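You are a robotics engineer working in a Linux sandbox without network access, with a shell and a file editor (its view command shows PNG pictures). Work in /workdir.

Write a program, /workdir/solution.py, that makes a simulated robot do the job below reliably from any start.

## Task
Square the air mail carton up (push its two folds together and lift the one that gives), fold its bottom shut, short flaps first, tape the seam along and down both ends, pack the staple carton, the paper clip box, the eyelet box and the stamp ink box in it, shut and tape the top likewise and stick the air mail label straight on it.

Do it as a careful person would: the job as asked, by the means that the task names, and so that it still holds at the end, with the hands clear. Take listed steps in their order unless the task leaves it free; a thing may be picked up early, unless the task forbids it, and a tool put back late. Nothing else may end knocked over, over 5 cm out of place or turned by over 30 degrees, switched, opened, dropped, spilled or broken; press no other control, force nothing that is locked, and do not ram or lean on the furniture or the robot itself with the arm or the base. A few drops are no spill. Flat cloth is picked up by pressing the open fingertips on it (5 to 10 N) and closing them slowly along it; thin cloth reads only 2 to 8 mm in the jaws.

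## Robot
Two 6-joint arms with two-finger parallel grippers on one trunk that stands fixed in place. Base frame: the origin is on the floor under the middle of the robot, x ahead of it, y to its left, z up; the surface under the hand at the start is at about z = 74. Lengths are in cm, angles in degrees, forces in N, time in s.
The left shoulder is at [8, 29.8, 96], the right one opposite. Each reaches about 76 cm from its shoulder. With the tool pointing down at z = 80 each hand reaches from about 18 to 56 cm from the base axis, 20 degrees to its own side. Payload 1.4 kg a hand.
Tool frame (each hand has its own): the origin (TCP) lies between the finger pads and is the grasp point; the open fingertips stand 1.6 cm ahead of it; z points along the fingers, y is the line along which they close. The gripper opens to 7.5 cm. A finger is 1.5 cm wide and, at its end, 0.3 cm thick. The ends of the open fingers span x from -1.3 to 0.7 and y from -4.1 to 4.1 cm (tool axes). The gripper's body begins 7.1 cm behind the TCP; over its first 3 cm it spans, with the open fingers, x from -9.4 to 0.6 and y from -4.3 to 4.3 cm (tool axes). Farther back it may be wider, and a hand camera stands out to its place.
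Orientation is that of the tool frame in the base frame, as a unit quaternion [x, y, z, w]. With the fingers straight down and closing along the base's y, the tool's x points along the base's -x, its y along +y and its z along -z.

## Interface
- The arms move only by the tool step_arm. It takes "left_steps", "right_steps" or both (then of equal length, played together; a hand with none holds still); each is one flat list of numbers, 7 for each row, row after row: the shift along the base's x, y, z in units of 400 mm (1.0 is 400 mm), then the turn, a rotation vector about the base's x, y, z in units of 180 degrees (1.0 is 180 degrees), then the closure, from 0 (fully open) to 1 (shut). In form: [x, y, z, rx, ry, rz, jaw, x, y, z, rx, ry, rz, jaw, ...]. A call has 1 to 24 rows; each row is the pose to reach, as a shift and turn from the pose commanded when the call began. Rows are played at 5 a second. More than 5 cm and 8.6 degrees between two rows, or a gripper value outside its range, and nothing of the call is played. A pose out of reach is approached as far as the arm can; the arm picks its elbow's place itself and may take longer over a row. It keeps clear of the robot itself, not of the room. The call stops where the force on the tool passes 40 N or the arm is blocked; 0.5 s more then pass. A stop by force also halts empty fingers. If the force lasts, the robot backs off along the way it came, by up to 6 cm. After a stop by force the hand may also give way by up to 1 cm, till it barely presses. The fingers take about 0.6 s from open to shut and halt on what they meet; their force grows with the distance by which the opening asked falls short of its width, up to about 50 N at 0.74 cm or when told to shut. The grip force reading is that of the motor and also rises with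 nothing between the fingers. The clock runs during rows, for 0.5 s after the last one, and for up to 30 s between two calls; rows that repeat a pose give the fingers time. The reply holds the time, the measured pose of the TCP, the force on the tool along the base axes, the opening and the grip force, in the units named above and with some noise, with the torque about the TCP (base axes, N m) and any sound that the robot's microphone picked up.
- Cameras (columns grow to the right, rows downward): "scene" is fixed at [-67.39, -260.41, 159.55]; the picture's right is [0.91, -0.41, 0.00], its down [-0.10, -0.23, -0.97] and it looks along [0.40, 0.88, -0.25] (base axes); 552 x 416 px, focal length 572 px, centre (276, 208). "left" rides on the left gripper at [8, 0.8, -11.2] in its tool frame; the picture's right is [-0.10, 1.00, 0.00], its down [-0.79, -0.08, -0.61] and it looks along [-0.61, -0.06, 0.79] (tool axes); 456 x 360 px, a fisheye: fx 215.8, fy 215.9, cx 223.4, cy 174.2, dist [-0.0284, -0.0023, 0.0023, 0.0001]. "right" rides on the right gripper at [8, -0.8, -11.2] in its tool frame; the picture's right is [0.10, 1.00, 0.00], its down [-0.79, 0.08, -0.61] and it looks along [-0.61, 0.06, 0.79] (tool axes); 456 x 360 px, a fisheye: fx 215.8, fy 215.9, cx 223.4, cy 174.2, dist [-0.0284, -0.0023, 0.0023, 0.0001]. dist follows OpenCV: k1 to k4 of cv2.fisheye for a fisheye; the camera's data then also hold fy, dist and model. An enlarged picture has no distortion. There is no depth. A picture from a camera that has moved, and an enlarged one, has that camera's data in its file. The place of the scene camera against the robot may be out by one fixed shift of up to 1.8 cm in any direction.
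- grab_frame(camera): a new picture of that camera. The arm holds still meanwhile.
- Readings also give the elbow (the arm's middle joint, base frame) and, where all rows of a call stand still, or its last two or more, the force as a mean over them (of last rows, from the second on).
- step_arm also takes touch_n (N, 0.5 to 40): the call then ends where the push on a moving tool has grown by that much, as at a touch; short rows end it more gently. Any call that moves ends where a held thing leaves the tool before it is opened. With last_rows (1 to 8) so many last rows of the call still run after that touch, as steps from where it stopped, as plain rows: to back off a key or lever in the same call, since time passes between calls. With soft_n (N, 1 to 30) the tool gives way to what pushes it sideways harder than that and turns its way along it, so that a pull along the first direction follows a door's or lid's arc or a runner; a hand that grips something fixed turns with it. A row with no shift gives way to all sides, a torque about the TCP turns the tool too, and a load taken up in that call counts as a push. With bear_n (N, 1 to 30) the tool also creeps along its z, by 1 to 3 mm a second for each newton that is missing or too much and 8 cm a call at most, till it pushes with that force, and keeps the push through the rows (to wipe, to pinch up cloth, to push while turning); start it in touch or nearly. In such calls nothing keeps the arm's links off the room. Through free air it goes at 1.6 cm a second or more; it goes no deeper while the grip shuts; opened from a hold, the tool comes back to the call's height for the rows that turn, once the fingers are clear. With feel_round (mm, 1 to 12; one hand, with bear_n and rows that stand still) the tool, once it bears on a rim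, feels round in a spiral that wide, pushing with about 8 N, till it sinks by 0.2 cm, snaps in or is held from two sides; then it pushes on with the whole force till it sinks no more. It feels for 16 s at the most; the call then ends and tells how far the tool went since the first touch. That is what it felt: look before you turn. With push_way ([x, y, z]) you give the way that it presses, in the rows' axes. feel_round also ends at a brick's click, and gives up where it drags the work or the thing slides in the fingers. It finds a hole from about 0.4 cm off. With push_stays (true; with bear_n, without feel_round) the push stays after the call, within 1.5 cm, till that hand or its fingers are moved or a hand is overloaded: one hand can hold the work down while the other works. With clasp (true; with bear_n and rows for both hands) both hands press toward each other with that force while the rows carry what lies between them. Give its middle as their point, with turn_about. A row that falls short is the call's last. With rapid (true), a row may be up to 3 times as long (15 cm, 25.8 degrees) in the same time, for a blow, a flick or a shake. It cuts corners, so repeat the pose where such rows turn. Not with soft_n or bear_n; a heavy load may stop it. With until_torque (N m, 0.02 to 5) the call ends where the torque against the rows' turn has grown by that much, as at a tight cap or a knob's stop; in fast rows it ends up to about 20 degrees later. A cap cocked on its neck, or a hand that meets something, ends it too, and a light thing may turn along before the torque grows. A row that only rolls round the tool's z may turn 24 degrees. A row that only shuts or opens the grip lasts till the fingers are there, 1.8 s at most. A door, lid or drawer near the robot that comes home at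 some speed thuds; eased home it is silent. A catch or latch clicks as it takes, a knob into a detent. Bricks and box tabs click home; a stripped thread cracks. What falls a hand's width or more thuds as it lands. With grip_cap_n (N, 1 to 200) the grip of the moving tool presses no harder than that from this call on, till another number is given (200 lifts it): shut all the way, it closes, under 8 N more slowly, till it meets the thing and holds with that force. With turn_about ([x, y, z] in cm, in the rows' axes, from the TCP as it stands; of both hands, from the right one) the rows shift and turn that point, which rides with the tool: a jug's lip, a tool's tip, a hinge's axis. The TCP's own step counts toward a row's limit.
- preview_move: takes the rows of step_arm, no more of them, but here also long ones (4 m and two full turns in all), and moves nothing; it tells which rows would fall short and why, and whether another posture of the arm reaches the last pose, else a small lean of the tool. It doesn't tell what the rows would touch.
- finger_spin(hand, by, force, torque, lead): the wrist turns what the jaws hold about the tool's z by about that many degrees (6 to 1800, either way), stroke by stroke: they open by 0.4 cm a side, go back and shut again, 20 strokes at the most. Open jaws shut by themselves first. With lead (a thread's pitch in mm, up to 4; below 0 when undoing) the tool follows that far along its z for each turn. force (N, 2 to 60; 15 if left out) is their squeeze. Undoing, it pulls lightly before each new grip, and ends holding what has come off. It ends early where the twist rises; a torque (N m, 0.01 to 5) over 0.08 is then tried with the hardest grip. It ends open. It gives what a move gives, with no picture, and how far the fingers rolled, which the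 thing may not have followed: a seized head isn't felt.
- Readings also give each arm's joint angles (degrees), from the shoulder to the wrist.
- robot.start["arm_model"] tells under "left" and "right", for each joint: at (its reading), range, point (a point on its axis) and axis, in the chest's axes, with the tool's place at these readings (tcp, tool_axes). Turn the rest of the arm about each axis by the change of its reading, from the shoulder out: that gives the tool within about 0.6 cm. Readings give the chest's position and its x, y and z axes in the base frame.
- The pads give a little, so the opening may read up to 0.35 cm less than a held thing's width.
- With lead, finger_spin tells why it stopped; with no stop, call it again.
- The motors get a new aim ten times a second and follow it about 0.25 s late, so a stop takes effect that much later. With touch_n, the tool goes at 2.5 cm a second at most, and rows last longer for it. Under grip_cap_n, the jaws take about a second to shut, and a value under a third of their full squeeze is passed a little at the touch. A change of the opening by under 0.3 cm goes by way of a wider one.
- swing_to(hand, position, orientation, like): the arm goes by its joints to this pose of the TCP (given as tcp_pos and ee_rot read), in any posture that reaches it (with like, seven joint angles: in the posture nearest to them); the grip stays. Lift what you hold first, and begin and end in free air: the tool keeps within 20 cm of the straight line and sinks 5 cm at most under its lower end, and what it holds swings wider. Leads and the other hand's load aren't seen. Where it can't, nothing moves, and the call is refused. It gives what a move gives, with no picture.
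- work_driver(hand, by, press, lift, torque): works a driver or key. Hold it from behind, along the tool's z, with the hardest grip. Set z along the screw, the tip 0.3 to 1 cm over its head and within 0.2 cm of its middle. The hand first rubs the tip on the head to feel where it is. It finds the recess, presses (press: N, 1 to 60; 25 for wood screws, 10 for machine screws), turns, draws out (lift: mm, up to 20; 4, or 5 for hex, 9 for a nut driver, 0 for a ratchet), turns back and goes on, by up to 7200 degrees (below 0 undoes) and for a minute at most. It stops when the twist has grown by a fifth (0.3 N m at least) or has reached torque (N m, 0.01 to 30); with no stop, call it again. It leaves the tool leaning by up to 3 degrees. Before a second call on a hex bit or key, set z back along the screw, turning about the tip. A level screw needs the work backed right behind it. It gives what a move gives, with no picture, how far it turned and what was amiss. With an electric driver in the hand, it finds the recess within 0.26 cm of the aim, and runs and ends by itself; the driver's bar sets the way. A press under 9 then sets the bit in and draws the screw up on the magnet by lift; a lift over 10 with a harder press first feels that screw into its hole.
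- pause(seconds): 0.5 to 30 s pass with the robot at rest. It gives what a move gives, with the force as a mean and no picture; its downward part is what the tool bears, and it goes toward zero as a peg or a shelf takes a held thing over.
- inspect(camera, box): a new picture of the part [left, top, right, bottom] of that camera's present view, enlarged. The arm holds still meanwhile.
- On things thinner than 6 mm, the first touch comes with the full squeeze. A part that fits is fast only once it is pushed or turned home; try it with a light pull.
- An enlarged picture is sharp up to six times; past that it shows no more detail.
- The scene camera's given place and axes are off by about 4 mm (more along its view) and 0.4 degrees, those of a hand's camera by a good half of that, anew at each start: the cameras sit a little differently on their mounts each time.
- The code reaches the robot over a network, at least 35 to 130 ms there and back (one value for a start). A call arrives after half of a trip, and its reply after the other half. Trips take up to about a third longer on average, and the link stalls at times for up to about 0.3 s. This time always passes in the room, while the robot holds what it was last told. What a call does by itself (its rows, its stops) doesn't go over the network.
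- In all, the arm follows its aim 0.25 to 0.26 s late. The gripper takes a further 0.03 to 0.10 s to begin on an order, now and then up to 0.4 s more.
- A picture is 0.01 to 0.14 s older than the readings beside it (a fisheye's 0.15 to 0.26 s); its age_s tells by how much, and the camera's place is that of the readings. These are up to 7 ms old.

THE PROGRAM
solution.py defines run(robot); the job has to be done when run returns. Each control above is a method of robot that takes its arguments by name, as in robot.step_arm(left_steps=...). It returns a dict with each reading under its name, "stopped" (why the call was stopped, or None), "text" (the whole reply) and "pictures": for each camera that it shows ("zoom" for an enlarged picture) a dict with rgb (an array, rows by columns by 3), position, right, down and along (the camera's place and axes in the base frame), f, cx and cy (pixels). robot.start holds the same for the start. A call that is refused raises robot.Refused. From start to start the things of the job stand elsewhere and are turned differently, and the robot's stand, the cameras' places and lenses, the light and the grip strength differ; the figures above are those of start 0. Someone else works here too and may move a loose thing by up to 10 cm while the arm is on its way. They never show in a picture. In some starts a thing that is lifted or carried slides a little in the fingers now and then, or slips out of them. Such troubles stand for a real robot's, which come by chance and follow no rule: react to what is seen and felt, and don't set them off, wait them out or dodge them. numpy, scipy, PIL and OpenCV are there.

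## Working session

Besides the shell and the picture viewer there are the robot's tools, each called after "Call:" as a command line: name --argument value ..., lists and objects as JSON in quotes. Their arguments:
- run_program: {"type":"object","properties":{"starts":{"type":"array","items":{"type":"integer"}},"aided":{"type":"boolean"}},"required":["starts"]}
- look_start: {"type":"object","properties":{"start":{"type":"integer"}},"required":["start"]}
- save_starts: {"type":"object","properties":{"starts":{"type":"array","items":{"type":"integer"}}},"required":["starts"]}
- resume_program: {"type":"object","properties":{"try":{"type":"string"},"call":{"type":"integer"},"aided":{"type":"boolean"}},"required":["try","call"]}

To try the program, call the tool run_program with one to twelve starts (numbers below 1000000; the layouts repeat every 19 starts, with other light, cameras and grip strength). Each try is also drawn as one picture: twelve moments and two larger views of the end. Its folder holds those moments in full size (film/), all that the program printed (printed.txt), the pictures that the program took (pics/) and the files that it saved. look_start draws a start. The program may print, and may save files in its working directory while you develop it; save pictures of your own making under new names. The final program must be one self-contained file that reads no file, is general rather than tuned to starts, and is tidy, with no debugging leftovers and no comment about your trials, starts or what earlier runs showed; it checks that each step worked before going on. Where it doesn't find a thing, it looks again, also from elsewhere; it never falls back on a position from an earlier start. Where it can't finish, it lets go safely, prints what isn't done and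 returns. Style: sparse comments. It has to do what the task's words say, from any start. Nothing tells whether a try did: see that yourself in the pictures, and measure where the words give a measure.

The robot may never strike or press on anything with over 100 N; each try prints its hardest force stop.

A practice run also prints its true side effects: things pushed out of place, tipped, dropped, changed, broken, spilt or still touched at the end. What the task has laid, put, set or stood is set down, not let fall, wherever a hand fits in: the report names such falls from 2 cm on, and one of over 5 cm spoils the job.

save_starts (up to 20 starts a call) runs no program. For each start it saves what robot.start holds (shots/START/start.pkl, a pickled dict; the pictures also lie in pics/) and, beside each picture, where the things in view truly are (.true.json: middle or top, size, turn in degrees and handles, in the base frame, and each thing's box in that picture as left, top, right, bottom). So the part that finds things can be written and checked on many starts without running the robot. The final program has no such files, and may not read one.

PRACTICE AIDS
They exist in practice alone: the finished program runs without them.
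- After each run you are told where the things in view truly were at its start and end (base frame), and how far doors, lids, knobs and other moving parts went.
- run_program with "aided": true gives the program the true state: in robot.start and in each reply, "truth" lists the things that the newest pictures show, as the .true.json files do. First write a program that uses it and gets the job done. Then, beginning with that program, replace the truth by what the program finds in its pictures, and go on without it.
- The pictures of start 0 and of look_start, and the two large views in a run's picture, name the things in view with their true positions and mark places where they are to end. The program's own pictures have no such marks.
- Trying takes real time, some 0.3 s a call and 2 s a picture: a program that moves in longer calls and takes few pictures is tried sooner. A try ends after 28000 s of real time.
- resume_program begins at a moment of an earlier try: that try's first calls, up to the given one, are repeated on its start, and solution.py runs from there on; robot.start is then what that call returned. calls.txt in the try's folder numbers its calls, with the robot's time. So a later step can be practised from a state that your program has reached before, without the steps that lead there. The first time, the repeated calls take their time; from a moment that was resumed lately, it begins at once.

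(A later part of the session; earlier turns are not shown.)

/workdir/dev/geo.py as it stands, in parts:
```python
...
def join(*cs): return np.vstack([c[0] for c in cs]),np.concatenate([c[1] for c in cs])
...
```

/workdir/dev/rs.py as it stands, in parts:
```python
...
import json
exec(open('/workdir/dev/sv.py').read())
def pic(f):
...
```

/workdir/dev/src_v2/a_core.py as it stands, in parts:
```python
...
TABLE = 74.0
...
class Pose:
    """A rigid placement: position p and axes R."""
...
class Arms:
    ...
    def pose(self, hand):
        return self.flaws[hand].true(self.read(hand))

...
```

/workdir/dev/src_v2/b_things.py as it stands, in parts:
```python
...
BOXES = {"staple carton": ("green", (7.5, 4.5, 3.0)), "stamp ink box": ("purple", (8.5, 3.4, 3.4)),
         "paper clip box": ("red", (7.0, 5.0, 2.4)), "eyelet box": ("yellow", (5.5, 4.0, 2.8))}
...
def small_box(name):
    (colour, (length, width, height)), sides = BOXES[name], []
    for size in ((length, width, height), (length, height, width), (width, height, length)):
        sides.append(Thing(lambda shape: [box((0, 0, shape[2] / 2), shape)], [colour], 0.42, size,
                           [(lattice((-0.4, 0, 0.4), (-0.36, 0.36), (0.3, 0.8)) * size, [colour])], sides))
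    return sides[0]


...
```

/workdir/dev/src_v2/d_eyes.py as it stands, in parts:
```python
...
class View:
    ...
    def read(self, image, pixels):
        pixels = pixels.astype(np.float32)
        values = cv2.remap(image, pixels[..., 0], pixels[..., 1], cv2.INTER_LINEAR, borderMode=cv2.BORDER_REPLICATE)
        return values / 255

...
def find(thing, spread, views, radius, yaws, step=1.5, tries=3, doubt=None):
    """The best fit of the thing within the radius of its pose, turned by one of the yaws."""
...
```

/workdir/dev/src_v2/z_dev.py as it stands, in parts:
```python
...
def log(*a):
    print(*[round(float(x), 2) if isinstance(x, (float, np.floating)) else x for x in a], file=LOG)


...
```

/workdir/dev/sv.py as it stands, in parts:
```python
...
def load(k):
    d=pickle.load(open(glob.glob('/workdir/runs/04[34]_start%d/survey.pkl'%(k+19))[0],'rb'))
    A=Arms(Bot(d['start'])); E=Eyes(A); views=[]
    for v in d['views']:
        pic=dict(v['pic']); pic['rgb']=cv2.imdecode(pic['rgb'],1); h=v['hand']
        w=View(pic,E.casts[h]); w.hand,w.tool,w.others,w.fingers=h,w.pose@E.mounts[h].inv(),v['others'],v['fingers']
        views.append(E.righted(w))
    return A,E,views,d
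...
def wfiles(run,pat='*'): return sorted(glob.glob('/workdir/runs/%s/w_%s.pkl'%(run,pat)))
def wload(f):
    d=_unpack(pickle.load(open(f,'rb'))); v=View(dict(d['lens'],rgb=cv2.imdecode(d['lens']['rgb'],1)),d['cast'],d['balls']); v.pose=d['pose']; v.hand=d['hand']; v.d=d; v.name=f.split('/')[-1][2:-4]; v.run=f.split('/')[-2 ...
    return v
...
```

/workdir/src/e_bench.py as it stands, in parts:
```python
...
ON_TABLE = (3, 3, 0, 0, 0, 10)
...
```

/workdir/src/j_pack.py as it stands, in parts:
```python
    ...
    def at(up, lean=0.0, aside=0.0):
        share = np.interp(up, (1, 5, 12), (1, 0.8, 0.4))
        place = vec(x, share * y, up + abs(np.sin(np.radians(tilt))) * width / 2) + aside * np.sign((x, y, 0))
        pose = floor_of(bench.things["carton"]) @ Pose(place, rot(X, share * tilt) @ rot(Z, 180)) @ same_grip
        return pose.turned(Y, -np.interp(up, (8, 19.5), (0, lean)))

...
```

Call:
run_program --starts '[19,22,28,35,26,33]' --aided true

```text
start 19: the program ran to its end; ended at 243 s after 188 calls; force stops 0; side effects: ac ink on the floor; ac ink was dropped, not set down; ac buttons was dropped, not set down; eyelet box was let fall 11 cm into its place; picture: runs/059_start19/film.png
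truly, at the start (base frame, cm): air mail carton middle [40.4, 1.4, 74.2], turned -58.0 degrees; staple carton middle [49.0, 23.6, 75.5], turned -156.0 degrees; air mail carton inside top [36.6, -1.0, 81.3], turned -58.0 degrees; paper clip box middle [36.1, 44.4, 75.2], turned -136.0 degrees; eyelet box middle [49.4, 41.7, 75.4], turned 97.0 degrees; stamp ink box middle [58.1, 33.5, 75.7], turned -85.0 degrees; air mail label middle [56.2, -54.6, 81.5], turned -69.0 degrees; air mail carton left bottom flap middle [31.6, 0.0, 74.8], turned to 0.0 degrees (shut 90.0, open 0.0); air mail carton front bottom flap middle [33.1, -3.2, 74.2], turned to 0.0 degrees (shut 90.0, open 0.0); air mail carton back bottom flap middle [40.5, -15.0, 75.1], turned to 0.0 degrees (shut 90.0, open 0.0); air mail carton left wall middle [38.6, 4.4, 74.8], turned to 2.0 degrees (shut 90.0, open 0.0); air mail carton right bottom flap middle [42.7, -17.8, 74.4], turned to -0.0 degrees (shut 90.0, open 0.0); air mail carton back wall middle [47.8, -10.5, 75.1], turned to 178.0 degrees (shut 90.0, open 0.0); air mail carton right wall middle [49.7, -13.5, 74.4], turned to 2.0 degrees (shut 90.0, open 0.0); air mail carton left top flap middle [45.6, 8.7, 74.8], turned to 0.0 degrees (shut 90.0, open 0.0); air mail carton front top flap middle [47.8, 5.9, 74.2], turned to 0.0 degrees (shut 90.0, open 0.0)
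truly, at the end (base frame, cm): air mail carton middle [40.4, 1.4, 74.2], turned -58.0 degrees; staple carton middle [46.9, 38.3, 75.5], turned 166.0 degrees; air mail carton inside top [36.6, -1.0, 81.3], turned -58.0 degrees; paper clip box middle [36.1, 44.4, 75.2], turned -136.0 degrees; eyelet box middle [27.1, 37.6, 75.4], turned -48.0 degrees; air mail label middle [56.2, -54.6, 81.5], turned -69.0 degrees; air mail carton back bottom flap middle [40.5, -15.0, 75.1], turned to 0.0 degrees (shut 90.0, open 0.0); air mail carton right bottom flap middle [42.7, -17.8, 74.4], turned to -0.0 degrees (shut 90.0, open 0.0); blue tape gun middle [34.1, -42.7, 76.9], turned 43.0 degrees; air mail carton left wall middle [38.6, 4.4, 74.8], turned to 2.0 degrees (shut 90.0, open 0.0); air mail carton front bottom flap middle [33.1, -3.2, 74.2], turned to 0.0 degrees (shut 90.0, open 0.0); air mail carton left bottom flap middle [31.6, 0.0, 74.8], turned to 0.0 degrees (shut 90.0, open 0.0); air mail carton left top flap middle [45.6, 8.7, 74.8], turned to 0.0 degrees (shut 90.0, open 0.0); air mail carton back wall middle [47.8, -10.5, 75.1], turned to 178.0 degrees (shut 90.0, open 0.0); air mail carton right wall middle [49.7, -13.5, 74.4], turned to 2.0 degrees (shut 90.0, open 0.0); air mail carton front top flap middle [47.8, 5.9, 74.2], turned to 0.0 degrees (shut 90.0, open 0.0)
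truly, parts that move: air mail carton left bottom flap turns from 90 (shut) to 0 (open) degrees: 0 at the start, 0 to 0 on the way, 0 at the end; air mail carton front bottom flap turns from 90 (shut) to 0 (open) degrees: 0 at the start, 0 to 0 on the way, 0 at the end; air mail carton back bottom flap turns from 90 (shut) to 0 (open) degrees: 0 at the start, 0 to 0 on the way, 0 at the end; air mail carton left wall turns from 90 (shut) to 0 (open) degrees: 2 at the start, 2 to 2 on the way, 2 at the end; air mail carton right bottom flap turns from 90 (shut) to 0 (open) degrees: -0 at the start, -0 to -0 on the way, -0 at the end; air mail carton back wall turns from 90 (shut) to 0 (open) degrees: 178 at the start, 178 to 178 on the way, 178 at the end; air mail carton right wall turns from 90 (shut) to 0 (open) degrees: 2 at the start, 2 to 2 on the way, 2 at the end; air mail carton left top flap turns from 90 (shut) to 0 (open) degrees: 0 at the start, 0 to 0 on the way, 0 at the end

start 22: the program ran to its end; ended at 430 s after 329 calls; force stops 0; side effects: ac buttons was dropped, not set down; paper clip box was let fall 4 cm into its place; eyelet box was let fall 7 cm into its place; stamp ink box was let fall 5 cm into its place; picture: runs/059_start22/film.png
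truly, at the start (base frame, cm): staple carton middle [55.9, 44.6, 75.5], turned -71.0 degrees; air mail carton inside top [51.3, 5.8, 81.3], turned -138.0 degrees; paper clip box middle [34.8, 41.2, 75.2], turned -31.0 degrees; eyelet box middle [31.6, 26.9, 75.4], turned 94.0 degrees; stamp ink box middle [63.4, 28.2, 75.7], turned -180.0 degrees; air mail label middle [58.5, -50.0, 81.5], turned -90.0 degrees; air mail carton back bottom flap middle [38.1, -0.4, 75.1], turned to 0.0 degrees (shut 90.0, open 0.0); air mail carton right wall middle [41.2, -9.2, 74.4], turned to 2.0 degrees (shut 90.0, open 0.0); air mail carton back wall middle [43.8, -6.9, 75.1], turned to 178.0 degrees (shut 90.0, open 0.0); air mail carton right top flap middle [46.7, -15.3, 74.4], turned to -0.0 degrees (shut 90.0, open 0.0); air mail carton back top flap middle [49.6, -13.3, 75.1], turned to 0.0 degrees (shut 90.0, open 0.0); air mail carton front bottom flap middle [48.5, 8.9, 74.2], turned to 0.0 degrees (shut 90.0, open 0.0); air mail carton left bottom flap middle [51.4, 10.9, 74.8], turned to 0.0 degrees (shut 90.0, open 0.0); air mail carton left wall middle [56.9, 4.8, 74.8], turned to 2.0 degrees (shut 90.0, open 0.0); blue tape gun middle [44.9, -36.6, 76.9], turned 10.0 degrees; air mail carton front top flap middle [60.0, -4.0, 74.2], turned to 0.0 degrees (shut 90.0, open 0.0)
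truly, at the end (base frame, cm): staple carton middle [31.7, 30.8, 75.5], turned -177.0 degrees; air mail carton inside top [51.3, 5.8, 81.3], turned -138.0 degrees; paper clip box middle [50.7, 36.6, 75.2], turned 120.0 degrees; eyelet box middle [32.4, 30.3, 78.4], turned -79.0 degrees; stamp ink box middle [36.7, 40.9, 75.7], turned -120.0 degrees; air mail label middle [58.5, -50.0, 81.5], turned -90.0 degrees; blue tape gun middle [35.8, -43.2, 76.9], turned 50.0 degrees; air mail carton right wall middle [41.2, -9.2, 74.4], turned to 2.0 degrees (shut 90.0, open 0.0); air mail carton right top flap middle [46.7, -15.3, 74.4], turned to -0.0 degrees (shut 90.0, open 0.0); air mail carton right bottom flap middle [35.7, -3.0, 74.4], turned to -0.0 degrees (shut 90.0, open 0.0); air mail carton back wall middle [43.8, -6.9, 75.1], turned to 178.0 degrees (shut 90.0, open 0.0); air mail carton back top flap middle [49.6, -13.3, 75.1], turned to 0.0 degrees (shut 90.0, open 0.0); air mail carton back bottom flap middle [38.1, -0.4, 75.1], turned to 0.0 degrees (shut 90.0, open 0.0); air mail carton front bottom flap middle [48.5, 8.9, 74.2], turned to 0.0 degrees (shut 90.0, open 0.0); air mail carton left bottom flap middle [51.4, 10.9, 74.8], turned to 0.0 degrees (shut 90.0, open 0.0)
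truly, parts that move: air mail carton back bottom flap turns from 90 (shut) to 0 (open) degrees: 0 at the start, 0 to 0 on the way, 0 at the end; air mail carton right wall turns from 90 (shut) to 0 (open) degrees: 2 at the start, 2 to 2 on the way, 2 at the end; air mail carton back wall turns from 90 (shut) to 0 (open) degrees: 178 at the start, 178 to 178 on the way, 178 at the end; air mail carton right top flap turns from 90 (shut) to 0 (open) degrees: -0 at the start, -0 to -0 on the way, -0 at the end; air mail carton back top flap turns from 90 (shut) to 0 (open) degrees: 0 at the start, 0 to 0 on the way, 0 at the end; air mail carton front bottom flap turns from 90 (shut) to 0 (open) degrees: 0 at the start, 0 to 0 on the way, 0 at the end; air mail carton left bottom flap turns from 90 (shut) to 0 (open) degrees: 0 at the start, 0 to 0 on the way, 0 at the end; air mail carton left wall turns from 90 (shut) to 0 (open) degrees: 2 at the start, 2 to 2 on the way, 2 at the end

start 28: the program ran to its end; ended at 284 s after 230 calls; force stops 0; side effects: ac buttons on the floor; ac buttons was dropped, not set down; staple carton was let fall 5 cm into its place; paper clip box was let fall 4 cm into its place; picture: runs/059_start28/film.png
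truly, at the start (base frame, cm): air mail carton middle [47.9, 2.1, 74.2], turned -77.0 degrees; staple carton middle [45.9, 19.0, 75.5], turned 29.0 degrees; air mail carton inside top [43.5, 1.1, 81.3], turned -77.0 degrees; paper clip box middle [61.3, 25.3, 75.2], turned -172.0 degrees; eyelet box middle [73.9, 23.0, 75.4], turned 3.0 degrees; stamp ink box middle [49.0, 47.8, 75.7], turned 71.0 degrees; air mail label middle [76.5, -45.4, 81.5], turned -125.0 degrees; air mail carton back bottom flap middle [42.8, -13.5, 75.1], turned to 0.0 degrees (shut 90.0, open 0.0); air mail carton front bottom flap middle [39.5, 0.1, 74.2], turned to 0.0 degrees (shut 90.0, open 0.0); air mail carton right bottom flap middle [43.9, -16.8, 74.4], turned to -0.0 degrees (shut 90.0, open 0.0); air mail carton left bottom flap middle [39.0, 3.6, 74.8], turned to 0.0 degrees (shut 90.0, open 0.0); air mail carton left wall middle [47.1, 5.5, 74.8], turned to 2.0 degrees (shut 90.0, open 0.0); air mail carton back wall middle [51.1, -11.5, 75.1], turned to 178.0 degrees (shut 90.0, open 0.0); air mail carton right wall middle [52.0, -14.9, 74.4], turned to 2.0 degrees (shut 90.0, open 0.0); air mail carton left top flap middle [55.1, 7.5, 74.8], turned to 0.0 degrees (shut 90.0, open 0.0); air mail carton back top flap middle [59.5, -9.5, 75.1], turned to 0.0 degrees (shut 90.0, open 0.0)
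truly, at the end (base frame, cm): air mail carton middle [47.9, 2.1, 74.2], turned -77.0 degrees; staple carton middle [48.8, 36.2, 75.5], turned -107.0 degrees; air mail carton inside top [43.5, 1.1, 81.3], turned -77.0 degrees; paper clip box middle [37.6, 31.7, 75.2], turned -137.0 degrees; stamp ink box middle [35.0, 50.5, 75.7], turned 35.0 degrees; air mail label middle [76.5, -45.4, 81.5], turned -125.0 degrees; air mail carton back bottom flap middle [42.8, -13.5, 75.1], turned to 0.0 degrees (shut 90.0, open 0.0); blue tape gun middle [34.1, -42.6, 76.9], turned 43.0 degrees; air mail carton right bottom flap middle [43.9, -16.8, 74.4], turned to -0.0 degrees (shut 90.0, open 0.0); air mail carton left bottom flap middle [39.0, 3.6, 74.8], turned to 0.0 degrees (shut 90.0, open 0.0); air mail carton front bottom flap middle [39.5, 0.1, 74.2], turned to 0.0 degrees (shut 90.0, open 0.0); air mail carton left wall middle [47.1, 5.5, 74.8], turned to 2.0 degrees (shut 90.0, open 0.0); air mail carton back wall middle [51.1, -11.5, 75.1], turned to 178.0 degrees (shut 90.0, open 0.0); air mail carton right wall middle [52.0, -14.9, 74.4], turned to 2.0 degrees (shut 90.0, open 0.0); air mail carton left top flap middle [55.1, 7.5, 74.8], turned to 0.0 degrees (shut 90.0, open 0.0)
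truly, parts that move: air mail carton back bottom flap turns from 90 (shut) to 0 (open) degrees: 0 at the start, 0 to 0 on the way, 0 at the end; air mail carton front bottom flap turns from 90 (shut) to 0 (open) degrees: 0 at the start, 0 to 0 on the way, 0 at the end; air mail carton right bottom flap turns from 90 (shut) to 0 (open) degrees: -0 at the start, -0 to -0 on the way, -0 at the end; air mail carton left bottom flap turns from 90 (shut) to 0 (open) degrees: 0 at the start, 0 to 0 on the way, 0 at the end; air mail carton left wall turns from 90 (shut) to 0 (open) degrees: 2 at the start, 2 to 2 on the way, 2 at the end; air mail carton back wall turns from 90 (shut) to 0 (open) degrees: 178 at the start, 178 to 178 on the way, 178 at the end; air mail carton right wall turns from 90 (shut) to 0 (open) degrees: 2 at the start, 2 to 2 on the way, 2 at the end; air mail carton left top flap turns from 90 (shut) to 0 (open) degrees: 0 at the start, 0 to 0 on the way, 0 at the end

start 35: the program ran to its end; ended at 809 s after 592 calls; force stops 0; side effects: ac staples was dropped, not set down; staple carton was let fall 5 cm into its place; eyelet box was let fall 4 cm into its place; picture: runs/059_start35/film.png
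truly, at the start (base frame, cm): air mail carton middle [38.9, 4.5, 74.2], turned -80.0 degrees; staple carton middle [62.9, 28.4, 75.5], turned 180.0 degrees; air mail carton inside top [34.5, 3.7, 81.3], turned -80.0 degrees; paper clip box middle [49.2, 22.0, 75.2], turned 11.0 degrees; eyelet box middle [55.6, 40.8, 75.4], turned -86.0 degrees; stamp ink box middle [67.7, 17.1, 75.7], turned 90.0 degrees; air mail label middle [68.0, -34.3, 81.5], turned -63.0 degrees; air mail carton back bottom flap middle [33.0, -10.8, 75.1], turned to 0.0 degrees (shut 90.0, open 0.0); air mail carton right bottom flap middle [34.0, -14.2, 74.4], turned to -0.0 degrees (shut 90.0, open 0.0); air mail carton back wall middle [41.5, -9.3, 75.1], turned to 178.0 degrees (shut 90.0, open 0.0); air mail carton front bottom flap middle [30.4, 2.9, 74.2], turned to 0.0 degrees (shut 90.0, open 0.0); air mail carton left bottom flap middle [30.2, 6.5, 74.8], turned to 0.0 degrees (shut 90.0, open 0.0); air mail carton back top flap middle [50.0, -7.7, 75.1], turned to 0.0 degrees (shut 90.0, open 0.0); air mail carton left wall middle [38.3, 8.0, 74.8], turned to 2.0 degrees (shut 90.0, open 0.0); blue tape gun middle [43.6, -27.6, 76.9], turned 5.0 degrees; air mail carton front top flap middle [47.4, 6.1, 74.2], turned to 0.0 degrees (shut 90.0, open 0.0)
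truly, at the end (base frame, cm): air mail carton middle [38.9, 4.5, 74.2], turned -80.0 degrees; staple carton middle [37.8, 45.3, 75.5], turned -41.0 degrees; air mail carton inside top [34.5, 3.7, 81.3], turned -80.0 degrees; paper clip box middle [50.1, 50.8, 75.2], turned 31.0 degrees; eyelet box middle [47.2, 34.7, 75.4], turned 2.0 degrees; stamp ink box middle [37.9, 34.7, 75.7], turned -171.0 degrees; air mail label middle [68.0, -34.3, 81.5], turned -63.0 degrees; blue tape gun middle [35.2, -42.7, 76.9], turned 49.0 degrees; air mail carton right bottom flap middle [34.0, -14.2, 74.4], turned to -0.0 degrees (shut 90.0, open 0.0); air mail carton back bottom flap middle [33.0, -10.8, 75.1], turned to 0.0 degrees (shut 90.0, open 0.0); air mail carton right wall middle [42.1, -12.7, 74.4], turned to 2.0 degrees (shut 90.0, open 0.0); air mail carton left bottom flap middle [30.2, 6.5, 74.8], turned to 0.0 degrees (shut 90.0, open 0.0); air mail carton back wall middle [41.5, -9.3, 75.1], turned to 178.0 degrees (shut 90.0, open 0.0); air mail carton left wall middle [38.3, 8.0, 74.8], turned to 2.0 degrees (shut 90.0, open 0.0); air mail carton left top flap middle [46.4, 9.5, 74.8], turned to 0.0 degrees (shut 90.0, open 0.0); air mail carton front bottom flap middle [30.4, 2.9, 74.2], turned to 0.0 degrees (shut 90.0, open 0.0)
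truly, parts that move: air mail carton back bottom flap turns from 90 (shut) to 0 (open) degrees: 0 at the start, 0 to 0 on the way, 0 at the end; air mail carton right bottom flap turns from 90 (shut) to 0 (open) degrees: -0 at the start, -0 to -0 on the way, -0 at the end; air mail carton back wall turns from 90 (shut) to 0 (open) degrees: 178 at the start, 178 to 178 on the way, 178 at the end; air mail carton front bottom flap turns from 90 (shut) to 0 (open) degrees: 0 at the start, 0 to 0 on the way, 0 at the end; air mail carton left bottom flap turns from 90 (shut) to 0 (open) degrees: 0 at the start, 0 to 0 on the way, 0 at the end; air mail carton back top flap turns from 90 (shut) to 0 (open) degrees: 0 at the start, 0 to 0 on the way, 0 at the end; air mail carton left wall turns from 90 (shut) to 0 (open) degrees: 2 at the start, 2 to 2 on the way, 2 at the end; air mail carton front top flap turns from 90 (shut) to 0 (open) degrees: 0 at the start, 0 to 0 on the way, 0 at the end

start 26: the program ran to its end; ended at 431 s after 329 calls; force stops 1, the hardest at 40 N; side effects: paper clip box was let fall 3 cm into its place; picture: runs/059_start26/film.png
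truly, at the start (base frame, cm): air mail carton middle [30.6, 7.4, 74.2], turned -72.0 degrees; staple carton middle [29.7, 23.6, 75.5], turned -3.0 degrees; air mail carton inside top [26.4, 6.0, 81.3], turned -72.0 degrees; paper clip box middle [55.7, 38.8, 75.2], turned 129.0 degrees; eyelet box middle [45.7, 25.7, 75.4], turned 149.0 degrees; stamp ink box middle [43.5, 36.2, 75.7], turned -28.0 degrees; air mail label middle [58.0, -39.7, 81.5], turned -103.0 degrees; air mail carton back bottom flap middle [26.8, -8.5, 75.1], turned to 0.0 degrees (shut 90.0, open 0.0); air mail carton left top flap middle [37.4, 13.4, 74.8], turned to 0.0 degrees (shut 90.0, open 0.0); air mail carton back wall middle [35.0, -5.8, 75.1], turned to 178.0 degrees (shut 90.0, open 0.0); air mail carton front bottom flap middle [22.4, 4.7, 74.2], turned to 0.0 degrees (shut 90.0, open 0.0); air mail carton front top flap middle [38.8, 10.1, 74.2], turned to 0.0 degrees (shut 90.0, open 0.0); air mail carton left wall middle [29.5, 10.8, 74.8], turned to 2.0 degrees (shut 90.0, open 0.0); air mail carton left bottom flap middle [21.7, 8.2, 74.8], turned to 0.0 degrees (shut 90.0, open 0.0); air mail carton back top flap middle [43.2, -3.1, 75.1], turned to 0.0 degrees (shut 90.0, open 0.0); blue tape gun middle [34.3, -27.3, 76.9], turned 12.0 degrees
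truly, at the end (base frame, cm): air mail carton middle [30.6, 7.4, 74.2], turned -72.0 degrees; staple carton middle [42.8, 47.5, 75.5], turned 121.0 degrees; air mail carton inside top [26.4, 6.0, 81.3], turned -72.0 degrees; paper clip box middle [30.0, 47.0, 77.6], turned -140.0 degrees; eyelet box middle [28.2, 44.7, 75.4], turned 130.0 degrees; stamp ink box middle [45.1, 35.3, 75.7], turned -172.0 degrees; air mail label middle [58.0, -39.7, 81.5], turned -103.0 degrees; air mail carton left wall middle [29.5, 10.8, 74.8], turned to 2.0 degrees (shut 90.0, open 0.0); air mail carton back bottom flap middle [26.8, -8.5, 75.1], turned to 0.0 degrees (shut 90.0, open 0.0); air mail carton left top flap middle [37.4, 13.4, 74.8], turned to 0.0 degrees (shut 90.0, open 0.0); air mail carton left bottom flap middle [21.7, 8.2, 74.8], turned to 0.0 degrees (shut 90.0, open 0.0); air mail carton back wall middle [35.0, -5.8, 75.1], turned to 178.0 degrees (shut 90.0, open 0.0); blue tape gun middle [33.2, -42.5, 76.9], turned 43.0 degrees; air mail carton front top flap middle [38.8, 10.1, 74.2], turned to 0.0 degrees (shut 90.0, open 0.0); air mail carton front bottom flap middle [22.4, 4.7, 74.2], turned to 0.0 degrees (shut 90.0, open 0.0); air mail carton back top flap middle [43.2, -3.1, 75.1], turned to 0.0 degrees (shut 90.0, open 0.0)
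truly, parts that move: air mail carton back bottom flap turns from 90 (shut) to 0 (open) degrees: 0 at the start, 0 to 0 on the way, 0 at the end; air mail carton left top flap turns from 90 (shut) to 0 (open) degrees: 0 at the start, 0 to 0 on the way, 0 at the end; air mail carton back wall turns from 90 (shut) to 0 (open) degrees: 178 at the start, 178 to 178 on the way, 178 at the end; air mail carton front bottom flap turns from 90 (shut) to 0 (open) degrees: 0 at the start, 0 to 0 on the way, 0 at the end; air mail carton front top flap turns from 90 (shut) to 0 (open) degrees: 0 at the start, 0 to 0 on the way, 0 at the end; air mail carton left wall turns from 90 (shut) to 0 (open) degrees: 2 at the start, 2 to 2 on the way, 2 at the end; air mail carton left bottom flap turns from 90 (shut) to 0 (open) degrees: 0 at the start, 0 to 0 on the way, 0 at the end; air mail carton back top flap turns from 90 (shut) to 0 (open) degrees: 0 at the start, 0 to 0 on the way, 0 at the end

start 33: the program ran to its end; ended at 750 s after 519 calls; force stops 0; side effects: ac staples was dropped, not set down; staple carton was let fall 10 cm into its place; paper clip box was let fall 4 cm into its place; picture: runs/059_start33/film.png
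truly, at the start (base frame, cm): air mail carton middle [40.5, 12.9, 74.2], turned 9.0 degrees; staple carton middle [40.3, 33.8, 75.5], turned 138.0 degrees; air mail carton inside top [41.2, 8.5, 81.3], turned 9.0 degrees; paper clip box middle [47.9, 49.9, 75.2], turned -19.0 degrees; eyelet box middle [57.3, 40.4, 75.4], turned 151.0 degrees; stamp ink box middle [68.6, 34.4, 75.7], turned -130.0 degrees; air mail label middle [69.7, -32.7, 81.5], turned -111.0 degrees; air mail carton left top flap middle [35.7, 20.5, 74.8], turned to 0.0 degrees (shut 90.0, open 0.0); air mail carton left bottom flap middle [38.3, 4.2, 74.8], turned to 0.0 degrees (shut 90.0, open 0.0); air mail carton front top flap middle [39.1, 21.5, 74.2], turned to 0.0 degrees (shut 90.0, open 0.0); air mail carton front bottom flap middle [41.8, 4.4, 74.2], turned to 0.0 degrees (shut 90.0, open 0.0); air mail carton left wall middle [37.0, 12.4, 74.8], turned to 2.0 degrees (shut 90.0, open 0.0); air mail carton back top flap middle [52.9, 23.6, 75.1], turned to 0.0 degrees (shut 90.0, open 0.0); air mail carton back wall middle [54.3, 15.1, 75.1], turned to 178.0 degrees (shut 90.0, open 0.0); air mail carton back bottom flap middle [55.6, 6.6, 75.1], turned to 0.0 degrees (shut 90.0, open 0.0); blue tape gun middle [47.0, -25.4, 76.9], turned 3.0 degrees
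truly, at the end (base frame, cm): 
truly, parts that move: air mail carton left top flap turns from 90 (shut) to 0 (open) degrees: 0 at the start, 0 to 0.5 on the way, 0.4 at the end; air mail carton left bottom flap turns from 90 (shut) to 0 (open) degrees: 0 at the start, 0 to 0 on the way, 0 at the end; air mail carton front top flap turns from 90 (shut) to 0 (open) degrees: 0 at the start, 0 to 0 on the way, -0 at the end; air mail carton front bottom flap turns from 90 (shut) to 0 (open) degrees: 0 at the start, 0 to 0 on the way, 0 at the end; air mail carton left wall turns from 90 (shut) to 0 (open) degrees: 2 at the start, 2 to 2 on the way, 2 at the end; air mail carton back top flap turns from 90 (shut) to 0 (open) degrees: 0 at the start, 0 to 0.5 on the way, 0.5 at the end; air mail carton back wall turns from 90 (shut) to 0 (open) degrees: 178 at the start, 178 to 178 on the way, 178 at the end; air mail carton back bottom flap turns from 90 (shut) to 0 (open) degrees: 0 at the start, 0 to 0 on the way, 0 at the end
```

```bash
cd /workdir; cat > dev/drops.py <<'EOF'
import sys,re,glob
for d in sorted(glob.glob('/workdir/runs/%s_*'%sys.argv[1])):
    print('=====',d[-11:]); L=open(d+'/log.txt').read().split('==== DROP')
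    for part in L[1:]:
        h=part.split('\n')[0]; k,rest=h.split()[0],h
        name=re.match(r' \d+ (.*?) (on|edge|end) ',h).group(1)
        out=[' '.join(h.split()[:-2])]
        for tag in 'DRF':
            for m in re.finditer(r'\n +%s (.*?) true \((.*?)\) \S+ +mine (.*)'%tag,part):
                n=m.group(1); t=[float(x) for x in m.group(2).split()]
                flat={'staple carton':75.5,'paper clip box':75.2,'eyelet box':75.4,'stamp ink box':75.7}[n]
                g=re.findall(r'\((.*?)\)',m.group(3)); me=[float(x) for x in g[0].split()] if g else [0,0,0]
                e=max(abs(a-b) for a,b in zip(t,me))
                if abs(t[2]-flat)>.15 or e>.9 or (n==name and tag=='D'): out.append('%s:%s(%.0f %.0f z%+.1f) e%.1f h%s'%(tag,n[:3],t[0],t[1],t[2]-flat,e,g[1].split()[2] if g else '-'))
        acts=re.findall(r'\] (drag_box:\d+|take_up:5|set_down)',part); nd=len(re.findall(r'\] drag_box:1[67]',part))
        out.append('drags %d'%nd); out+=re.findall(r'(FAILED.*|STOP.{60})',part)
        print('  '+' | '.join(out))
EOF
python dev/drops.py 059; grep " K " runs/059_start19/log.txt | head -2
```

```text
===== 059_start19
  0 eyelet box on stamp ink box | D:eye(27 36 z+1.9) e0.6 h5.5 | drags 4
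  2 stamp ink box on eyelet box | F:sta(-10 29 z-74.0) e74.0 h3.4 | drags 0 | FAILED stamp ink box 0.00/0 0.00/0 0.00/0 0.00/0 0.00/0 0.00/0 0.00/0 0.00/0 | FAILED 2 Failed('the stamp ink box is not to be seen')
===== 059_start22
  0 paper clip box on stamp ink box | D:pap(41 51 z+3.4) e3.4 h2.4 | drags 6
  1 eyelet box end stamp ink box | D:eye(44 32 z+1.3) e0.4 h5.5 | drags 2
  3 stamp ink box edge eyelet box | D:sta(37 41 z+0.0) e0.4 h3.4 | drags 0
  4 paper clip box end stamp ink box | D:pap(51 37 z+0.0) e0.2 h2.4 | drags 0
  5 eyelet box on staple carton | D:eye(32 30 z+3.0) e3.0 h2.8 | F:eye(32 30 z+3.0) e3.0 h2.8 | drags 0 | FAILED 5 Failed('the eyelet box could not be brought within reach')
===== 059_start26
  0 paper clip box edge stamp ink box | D:pap(56 32 z+0.0) e0.3 h2.4 | drags 0
  1 eyelet box on staple carton | D:eye(37 46 z+3.0) e1.6 h5.5 | drags 4
  2 staple carton on eyelet box | D:sta(33 42 z+2.8) e2.8 h3.0 | drags 10 | STOP stopped in row 6 (left hand): the force on the tool passed 
  3 stamp ink box on eyelet box | D:sta(33 48 z+0.0) e0.2 h3.4 | drags 0
  4 paper clip box on eyelet box | D:pap(29 43 z+2.8) e2.8 h2.4 | F:pap(30 47 z+2.4) e1.8 h7.0 | drags 4 | FAILED paper clip box 0.20/13 0.28/19 0.36/24 0.35/22 0.24/15 0.41/26 0.38/24 0.34/21 | FAILED 4 Failed('the paper clip box is not to be seen')
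===== 059_start28
  0 staple carton end paper clip box | D:sta(49 36 z+0.0) e0.5 h3.0 | drags 0
  1 stamp ink box on paper clip box | D:sta(35 40 z+1.8) e1.8 h3.4 | drags 0
  2 paper clip box edge eyelet box | D:pap(38 32 z+0.0) e0.3 h2.4 | drags 0
  3 eyelet box on stamp ink box | F:eye(64 24 z-74.0) e74.0 h2.8 | drags 0 | FAILED eyelet box 0.00/0 0.02/2 0.01/1 0.01/1 0.02/2 0.01/1 0.00/0 0.02/2 | FAILED 3 Failed('the eyelet box is not to be seen')
===== 059_start33
  0 stamp ink box end staple carton | D:sta(37 47 z+0.0) e0.3 h3.4 | drags 0
  1 paper clip box on eyelet box | D:pap(57 42 z+2.8) e3.4 h2.4 | drags 4
  2 eyelet box edge paper clip box | D:eye(48 48 z+0.0) e0.4 h2.8 | drags 0
  3 staple carton on paper clip box | D:sta(48 39 z+2.4) e2.4 h3.0 | drags 4
  4 stamp ink box on paper clip box | D:sta(39 26 z+0.9) e0.9 h3.4 | drags 0
  5 paper clip box on stamp ink box | D:pap(36 56 z+1.3) e0.6 h5.0 | drags 4
  6 eyelet box on paper clip box | D:eye(40 61 z+2.4) e2.4 h2.8 | drags 8
  7 staple carton end eyelet box | D:sta(45 38 z+0.0) e2.2 h3.0 | R:sta(45 38 z+0.0) e2.2 h3.0 | drags 0
  8 stamp ink box on eyelet box | D:sta(45 38 z+0.0) e2.2 h3.0 | D:sta(37 51 z+0.0) e7.0 h3.4 | drags 0
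  9 paper clip box edge staple carton | D:pap(36 31 z+5.6) e5.6 h2.4 | R:pap(36 31 z+5.6) e5.6 h2.4 | drags 0
===== 059_start35
  0 eyelet box on staple carton | D:eye(40 39 z+3.0) e1.7 h5.5 | drags 8
  1 staple carton edge stamp ink box | D:sta(44 49 z+0.0) e0.6 h3.0 | drags 0
  2 stamp ink box end eyelet box | D:sta(34 33 z+0.0) e0.4 h3.4 | drags 0
  3 paper clip box on staple carton | D:pap(43 51 z+3.0) e3.0 h2.4 | drags 8
  4 eyelet box edge staple carton | D:eye(46 33 z+0.0) e0.5 h2.8 | drags 0
  5 staple carton on eyelet box | D:sta(48 36 z+1.7) e1.7 h3.0 | drags 2
  6 stamp ink box on paper clip box | D:sta(37 49 z+0.0) e0.3 h3.4 | drags 2
  7 paper clip box on eyelet box | D:pap(44 48 z+2.8) e2.8 h2.4 | drags 4
  8 eyelet box on staple carton | D:eye(47 36 z+3.0) e1.7 h5.5 | drags 6
  9 staple carton end stamp ink box | D:sta(38 45 z+0.0) e0.5 h3.0 | drags 0
   K staple carton true (41.3 32.7 75.5) -175.0 {'size': [7.5, 4.5, 3.0], 'tilt': 0, 'foot_top_z': [74.0, 77.0]} mine (40.9 33.1 75.5) (7.5 4.5 3.0) tilt 0
   K stamp ink box true (28.9 32.7 75.7) -173.0 {'size': [8.5, 3.4, 3.4], 'tilt': 0, 'foot_top_z': [74.0, 77.4]} mine (28.6 32.9 75.7) (8.5 3.4 3.4) tilt 0
```

```bash
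cd /workdir && python - <<'EOF'
import glob,cv2,numpy as np
fs=[f for s in (22,26,28,33,35) for f in sorted(glob.glob('runs/059_start%d/s_*drop*.png'%s))]
ims=[]
for f in fs:
    im=cv2.resize(cv2.imread(f),(232,174)); cv2.putText(im,f[14:16]+' '+f[-9:-4],(2,12),0,.45,(0,255,255),1); ims.append(im)
ims+= [ims[0]*0]*(-len(ims)%7)
cv2.imwrite('pics/m.png',np.vstack([np.hstack(ims[i:i+7]) for i in range(0,len(ims),7)]))
EOF
```

```text
(no output)
```

View /workdir/pics/m.png

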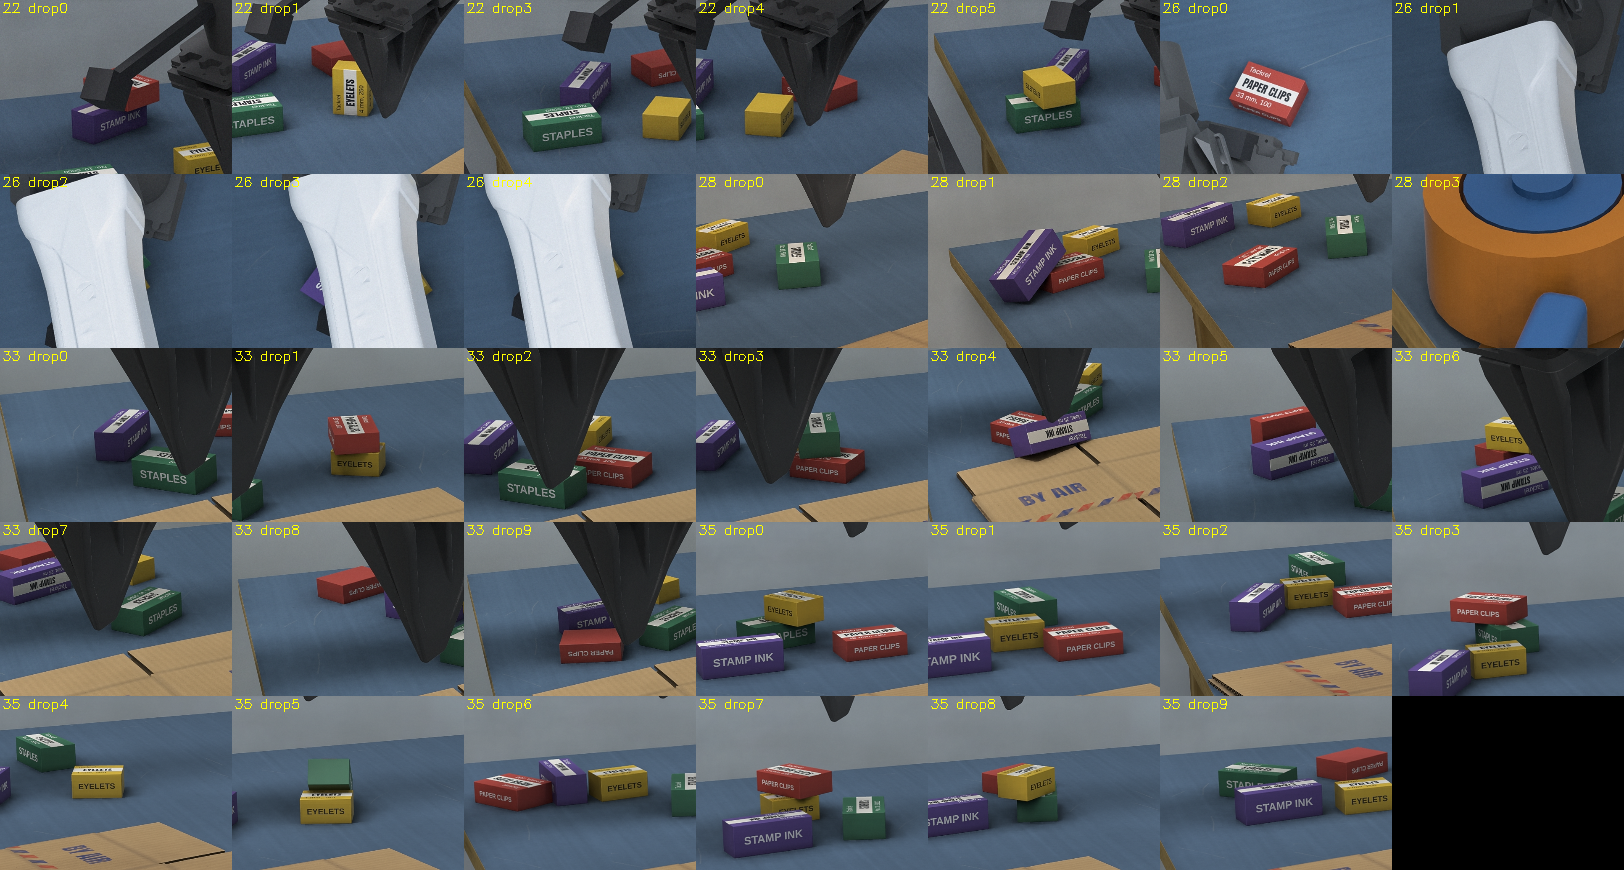

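```bash
cd /workdir && sed -n 135,165p src/z_dev.py; ls runs/059_start35 | grep -E "^w_|^s_" | sed -n 20,60p | tr '\n' ' '
```

```text
def spy_see(self, name, views, *a, **k):
    FITS.clear(); before = self.things[name]
    ok = _see(self, name, views, *a, **k)
    report(self, name, "%s %s" % ("" if ok else "UNSURE", " ".join("%.2f/%d" % (f.share, f.count) for f in FITS)))
    if views: keep(name.split()[0], views, [self.things[name] if ok else FITS[0].thing])
    return ok
Bench.see = spy_see

_seek = Bench.seek
def spy_seek(self, name, *a, **k):
    FITS.clear()
    try:
        views = _seek(self, name, *a, **k)
    except Failed:
        log("SEEK FAILED", name, " ".join("%.2f/%d" % (f.share, f.count) for f in FITS)); raise
    report(self, name, "seek%d %s" % (len(views), " ".join("%.2f/%d" % (f.share, f.count) for f in FITS)))
    keep(name.split()[0], views, [self.things[name]])
    return views
Bench.seek = spy_seek


_view = Eyes.view
def spy_view(self, hand, held=NOTHING):
    v = _view(self, hand, held); b = BENCH[0]; A = self.arms
    if b and "carton" in b.things:
        pickle.dump(pack(dict(lens=dict(v.lens, rgb=cv2.imencode(".jpg", v.rgb, (1, 97))[1]), pose=v.pose, balls=v.balls, hand=hand, cast=self.casts[hand], truth=A.robot.fresh,
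                              things=b.things, hands={h: A.pose(h) for h in HANDS}, held=len(held))), open("w_%03d_%s_%s.pkl" % (A.robot.n, caller().split(":")[0], hand[0]), "wb"))
    return v
Eyes.view = spy_view


w_082_take_box_l.pkl w_094_put_aside_l.pkl w_097_take_box_l.pkl w_110_run_l.pkl w_111_run_r.pkl w_114_spy_seek_l.pkl w_115_spy_seek_r.pkl w_118_drag_box_l.pkl w_123_spy_seek_l.pkl w_124_spy_seek_r.pkl w_126_spy_seek_l.pkl w_127_spy_seek_r.pkl w_129_drag_box_l.pkl w_134_spy_seek_l.pkl w_135_spy_seek_r.pkl w_137_drag_box_l.pkl w_139_spy_seek_l.pkl w_140_spy_seek_r.pkl w_142_drag_box_l.pkl w_144_spy_seek_l.pkl w_145_spy_seek_r.pkl w_147_spy_seek_l.pkl w_148_spy_seek_r.pkl w_150_drag_box_l.pkl w_152_spy_seek_l.pkl w_153_spy_seek_r.pkl w_155_spy_seek_l.pkl w_156_spy_seek_r.pkl w_162_spy_seek_l.pkl w_163_spy_seek_r.pkl w_165_drag_box_l.pkl w_170_spy_seek_l.pkl w_171_spy_seek_r.pkl w_173_run_l.pkl w_174_run_r.pkl w_177_take_box_l.pkl w_190_run_l.pkl w_191_run_r.pkl w_194_spy_seek_l.pkl w_195_spy_seek_r.pkl w_198_run_l.pkl 
```

```bash
cd /workdir && cat > /tmp/p.py <<'EOF'
exec(open('/workdir/dev/sv.py').read())
import re
part=int(sys.argv[1]); out=[]
for run in ['059_start%d'%s for s in ((19,22,35),(26,28,33))[part]]:
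    fs=wfiles(run); num={int(re.findall(r'w_(\d+)',f)[0]):f for f in fs}; last=None
    for n,f in num.items():
        if not(f.endswith('_l.pkl') and num.get(n+1,'').endswith('_r.pkl')): continue
        V=[wload(f),wload(num[n+1])]; T={**V[1].d['truth'],**V[0].d['truth']}
        key=str([T[b]['centre'] for b in BOXES if b in T])+str(V[0].pose.p.round(-1))
        if key==last: continue
        last=key
        for b in BOXES:
            if b not in T or T[b]['centre'][2]<70: continue
            t=T[b]; dz=t['centre'][2]-74-BOXES[b][1][2]/2
            near=min([np.linalg.norm(np.subtract(t['centre'],T[o]['centre'])[:2]) for o in BOXES if o!=b and o in T]+[99])
            if abs(dz)<.15 and near>6 and (n+len(b))%5: continue
            th=small_box(b); t0=time.process_time()
            rough=find(th.at(Pose((45,30,TABLE))),ON_TABLE,V,55,range(0,180,15)); p=rough.thing.pose.p
            fits=[find(s.at(Pose(p)),ON_TABLE,V,4,range(0,180,20),1.0) for s in th.sides]
            fits+=[find(th.at(Pose(p+2.8*Z)),sp,V,5,range(0,180,20),1.0) for sp in ((3,3,1,0,0,10),(3,3,1.5,15,15,10))]
            out.append(dict(run=run,n=n,b=b,t=t,dz=dz,near=near,cpu=time.process_time()-t0,fits=[(f.share,f.count,f.thing.pose@(0,0,f.thing.shape[2]/2)-t['centre'],np.degrees(np.arccos(min(f.thing.pose.R[2,2],1))),f.thing.pose.p[2]-74) for f in fits]))
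pickle.dump(out,open('/tmp/p%d.pkl'%part,'wb'))
EOF
export OMP_NUM_THREADS=1; python /tmp/p.py 0 & python /tmp/p.py 1; wait; python - <<'EOF'
import pickle,numpy as np
O=pickle.load(open('/tmp/p0.pkl','rb'))+pickle.load(open('/tmp/p1.pkl','rb')); print(len(O),np.mean([o['cpu'] for o in O]))
for o in O:
    if abs(o['dz'])>.15: print(o['run'][-2:],o['n'],o['b'][:4],'dz%.1f t%d'%(o['dz'],o['t']['tilt']),'|'.join('%.2f/%d e%.1f'%(s,c,np.linalg.norm(e)) for s,c,e,t,z in o['fits']),'t%.0f'%o['fits'][-1][3])
EOF
```

```text
142 0.21343124450704226
19 87 eyel dz1.9 t44 0.37/11 e1.9|0.24/8 e1.5|0.38/13 e0.8|0.57/17 e1.3|0.76/22 e1.2 t18
22 101 pape dz3.4 t0 0.39/15 e4.8|0.31/11 e2.6|0.26/10 e1.7|0.72/28 e0.4|0.77/30 e0.4 t6
22 120 pape dz3.4 t0 0.42/16 e4.8|0.46/17 e2.4|0.26/10 e1.6|0.76/31 e0.4|0.77/30 e0.5 t5
22 140 pape dz1.6 t62 0.26/10 e3.1|0.37/14 e0.5|0.33/13 e2.3|0.38/15 e1.8|0.82/28 e0.9 t50
22 183 eyel dz1.3 t90 0.31/10 e2.0|0.60/21 e1.1|0.56/19 e0.3|0.35/12 e0.5|0.35/12 e2.1 t3
22 268 eyel dz3.0 t180 0.57/21 e3.4|0.32/11 e2.7|0.37/13 e1.8|0.90/38 e0.2|0.95/37 e0.2 t4
22 325 eyel dz3.0 t180 0.00/0 e51.3|0.00/0 e51.3|0.00/0 e51.2|0.00/0 e52.1|0.00/0 e52.1 t0
35 110 eyel dz3.0 t0 0.33/11 e3.3|0.38/13 e2.5|0.46/16 e1.9|0.81/29 e0.6|0.81/30 e0.6 t8
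35 123 eyel dz3.0 t0 0.47/14 e3.6|0.34/11 e2.4|0.32/11 e1.9|0.71/25 e0.4|0.79/27 e0.5 t6
35 134 eyel dz3.0 t0 0.43/13 e3.8|0.35/11 e3.1|0.31/10 e1.9|0.74/23 e0.5|0.81/25 e0.4 t6
35 239 pape dz3.0 t0 0.50/19 e3.8|0.32/12 e1.9|0.23/9 e1.2|0.68/26 e0.8|0.77/30 e0.5 t8
35 256 pape dz3.0 t0 0.53/20 e3.7|0.39/15 e1.9|0.22/8 e2.2|0.70/26 e0.5|0.76/29 e0.5 t7
35 268 pape dz3.0 t0 0.53/20 e3.9|0.39/15 e2.0|0.26/10 e1.2|0.66/25 e0.8|0.76/29 e0.6 t6
35 331 stap dz1.7 t31 0.39/14 e1.9|0.44/17 e1.0|0.23/9 e2.1|0.46/19 e1.9|0.66/25 e0.8 t24
35 344 stap dz1.5 t27 0.37/13 e1.9|0.37/14 e0.9|0.25/10 e1.3|0.35/14 e2.0|0.58/22 e0.9 t25
35 436 pape dz2.8 t0 0.41/16 e3.7|0.47/17 e2.0|0.25/9 e2.6|0.66/25 e0.4|0.62/23 e0.3 t9
35 458 pape dz1.3 t90 0.51/20 e1.7|0.84/32 e0.5|0.34/13 e2.1|0.55/22 e1.4|0.75/27 e1.8 t17
35 500 eyel dz3.0 t0 0.48/15 e3.6|0.36/12 e2.8|0.36/12 e1.8|0.79/26 e0.5|0.82/27 e0.5 t5
35 537 eyel dz1.6 t47 0.28/9 e2.1|0.39/13 e1.5|0.41/15 e2.4|0.44/15 e1.2|0.94/29 e0.7 t48
26 109 eyel dz3.0 t0 0.32/11 e3.2|0.38/13 e2.5|0.44/15 e1.7|0.77/27 e0.4|0.81/29 e0.3 t5
26 122 eyel dz0.6 t90 0.38/12 e0.6|0.57/20 e0.1|0.41/14 e1.4|0.41/15 e1.7|0.55/17 e0.9 t52
26 149 stap dz2.8 t0 0.50/22 e3.0|0.36/16 e2.1|0.23/10 e1.6|0.75/36 e0.3|0.72/34 e0.3 t9
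26 168 stap dz0.7 t90 0.51/23 e0.7|0.61/25 e0.4|0.24/10 e2.7|0.44/20 e1.3|0.76/31 e0.4 t53
26 168 eyel dz0.6 t90 0.47/17 e0.8|0.58/19 e0.4|0.50/17 e1.3|0.32/11 e2.3|0.38/14 e0.4 t10
26 177 eyel dz0.6 t90 0.49/17 e0.8|0.65/22 e0.4|0.41/14 e1.4|0.47/18 e1.3|0.57/20 e1.4 t3
26 185 eyel dz0.6 t90 0.50/18 e0.7|0.66/23 e0.4|0.46/16 e2.1|0.39/15 e1.4|0.57/21 e1.2 t3
26 193 eyel dz0.6 t90 0.46/17 e0.7|0.60/21 e0.3|0.40/14 e2.1|0.39/15 e1.6|0.39/15 e1.6 t1
26 261 pape dz2.8 t0 0.44/15 e3.0|0.31/11 e1.6|0.28/10 e2.5|0.71/25 e0.3|0.88/29 e0.5 t15
26 283 pape dz2.8 t0 0.46/13 e3.1|0.34/11 e2.6|0.25/8 e2.9|0.67/20 e0.9|0.81/21 e0.5 t18
26 298 pape dz2.4 t55 0.60/6 e13.8|0.39/7 e8.2|0.36/5 e8.8|0.33/6 e6.8|0.39/7 e7.2 t2
26 312 pape dz2.4 t55 0.00/0 e66.0|0.00/0 e66.0|0.00/0 e65.9|0.00/0 e66.9|0.00/0 e66.9 t0
26 315 pape dz2.4 t55 0.42/5 e10.8|0.50/6 e6.5|0.36/5 e7.5|0.69/9 e4.1|0.60/6 e4.8 t14
26 319 pape dz2.4 t55 0.50/5 e12.3|0.43/9 e7.6|0.21/4 e9.8|0.35/7 e5.2|0.30/6 e5.9 t2
26 325 pape dz2.4 t55 0.00/0 e66.0|0.00/0 e66.0|0.00/0 e65.9|0.00/0 e66.9|0.00/0 e66.9 t0
26 328 pape dz2.4 t55 0.50/5 e8.8|0.50/6 e3.4|0.29/4 e8.8|0.43/6 e1.8|0.56/5 e3.1 t6
28 137 stam dz1.8 t26 0.57/26 e1.9|0.57/26 e1.9|0.27/11 e1.5|0.58/26 e0.8|0.69/31 e0.6 t13
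33 98 pape dz2.8 t0 0.53/16 e4.5|0.39/12 e2.2|0.23/8 e1.6|0.71/22 e0.5|0.71/22 e0.4 t6
33 135 pape dz1.7 t29 0.47/18 e1.9|0.41/15 e0.5|0.24/9 e1.5|0.45/17 e1.5|0.74/28 e0.7 t20
33 150 pape dz1.3 t90 0.29/11 e2.1|0.54/19 e0.4|0.26/10 e2.2|0.30/11 e1.2|0.63/22 e1.5 t50
33 215 stap dz2.4 t0 0.56/19 e3.2|0.53/19 e2.2|0.17/7 e2.5|0.61/25 e0.6|0.65/22 e0.9 t10
33 228 stap dz2.0 t32 0.32/13 e2.5|0.41/17 e1.5|0.24/10 e1.5|0.33/13 e0.8|0.62/25 e0.5 t18
33 255 stam dz0.9 t67 0.50/23 e0.9|0.50/23 e0.9|0.20/9 e3.1|0.57/26 e0.6|0.69/31 e0.5 t29
33 306 pape dz1.3 t90 0.58/14 e4.6|0.61/17 e0.6|0.34/10 e1.4|0.44/11 e2.1|0.46/13 e1.0 t14
33 352 eyel dz2.4 t0 0.38/6 e3.0|0.37/7 e2.6|0.43/9 e2.6|0.60/9 e1.1|0.50/8 e1.5 t4
33 383 eyel dz1.5 t43 0.32/7 e2.4|0.36/9 e1.3|0.41/9 e0.8|0.35/8 e1.2|0.50/11 e0.5 t6
33 401 eyel dz1.3 t90 0.39/9 e3.7|0.56/18 e1.3|0.57/17 e0.5|0.46/11 e2.6|0.38/9 e3.0 t5
33 506 pape dz5.6 t112 0.93/38 e6.6|0.39/17 e5.5|0.42/16 e4.9|0.90/37 e6.2|0.95/39 e6.3 t5
```

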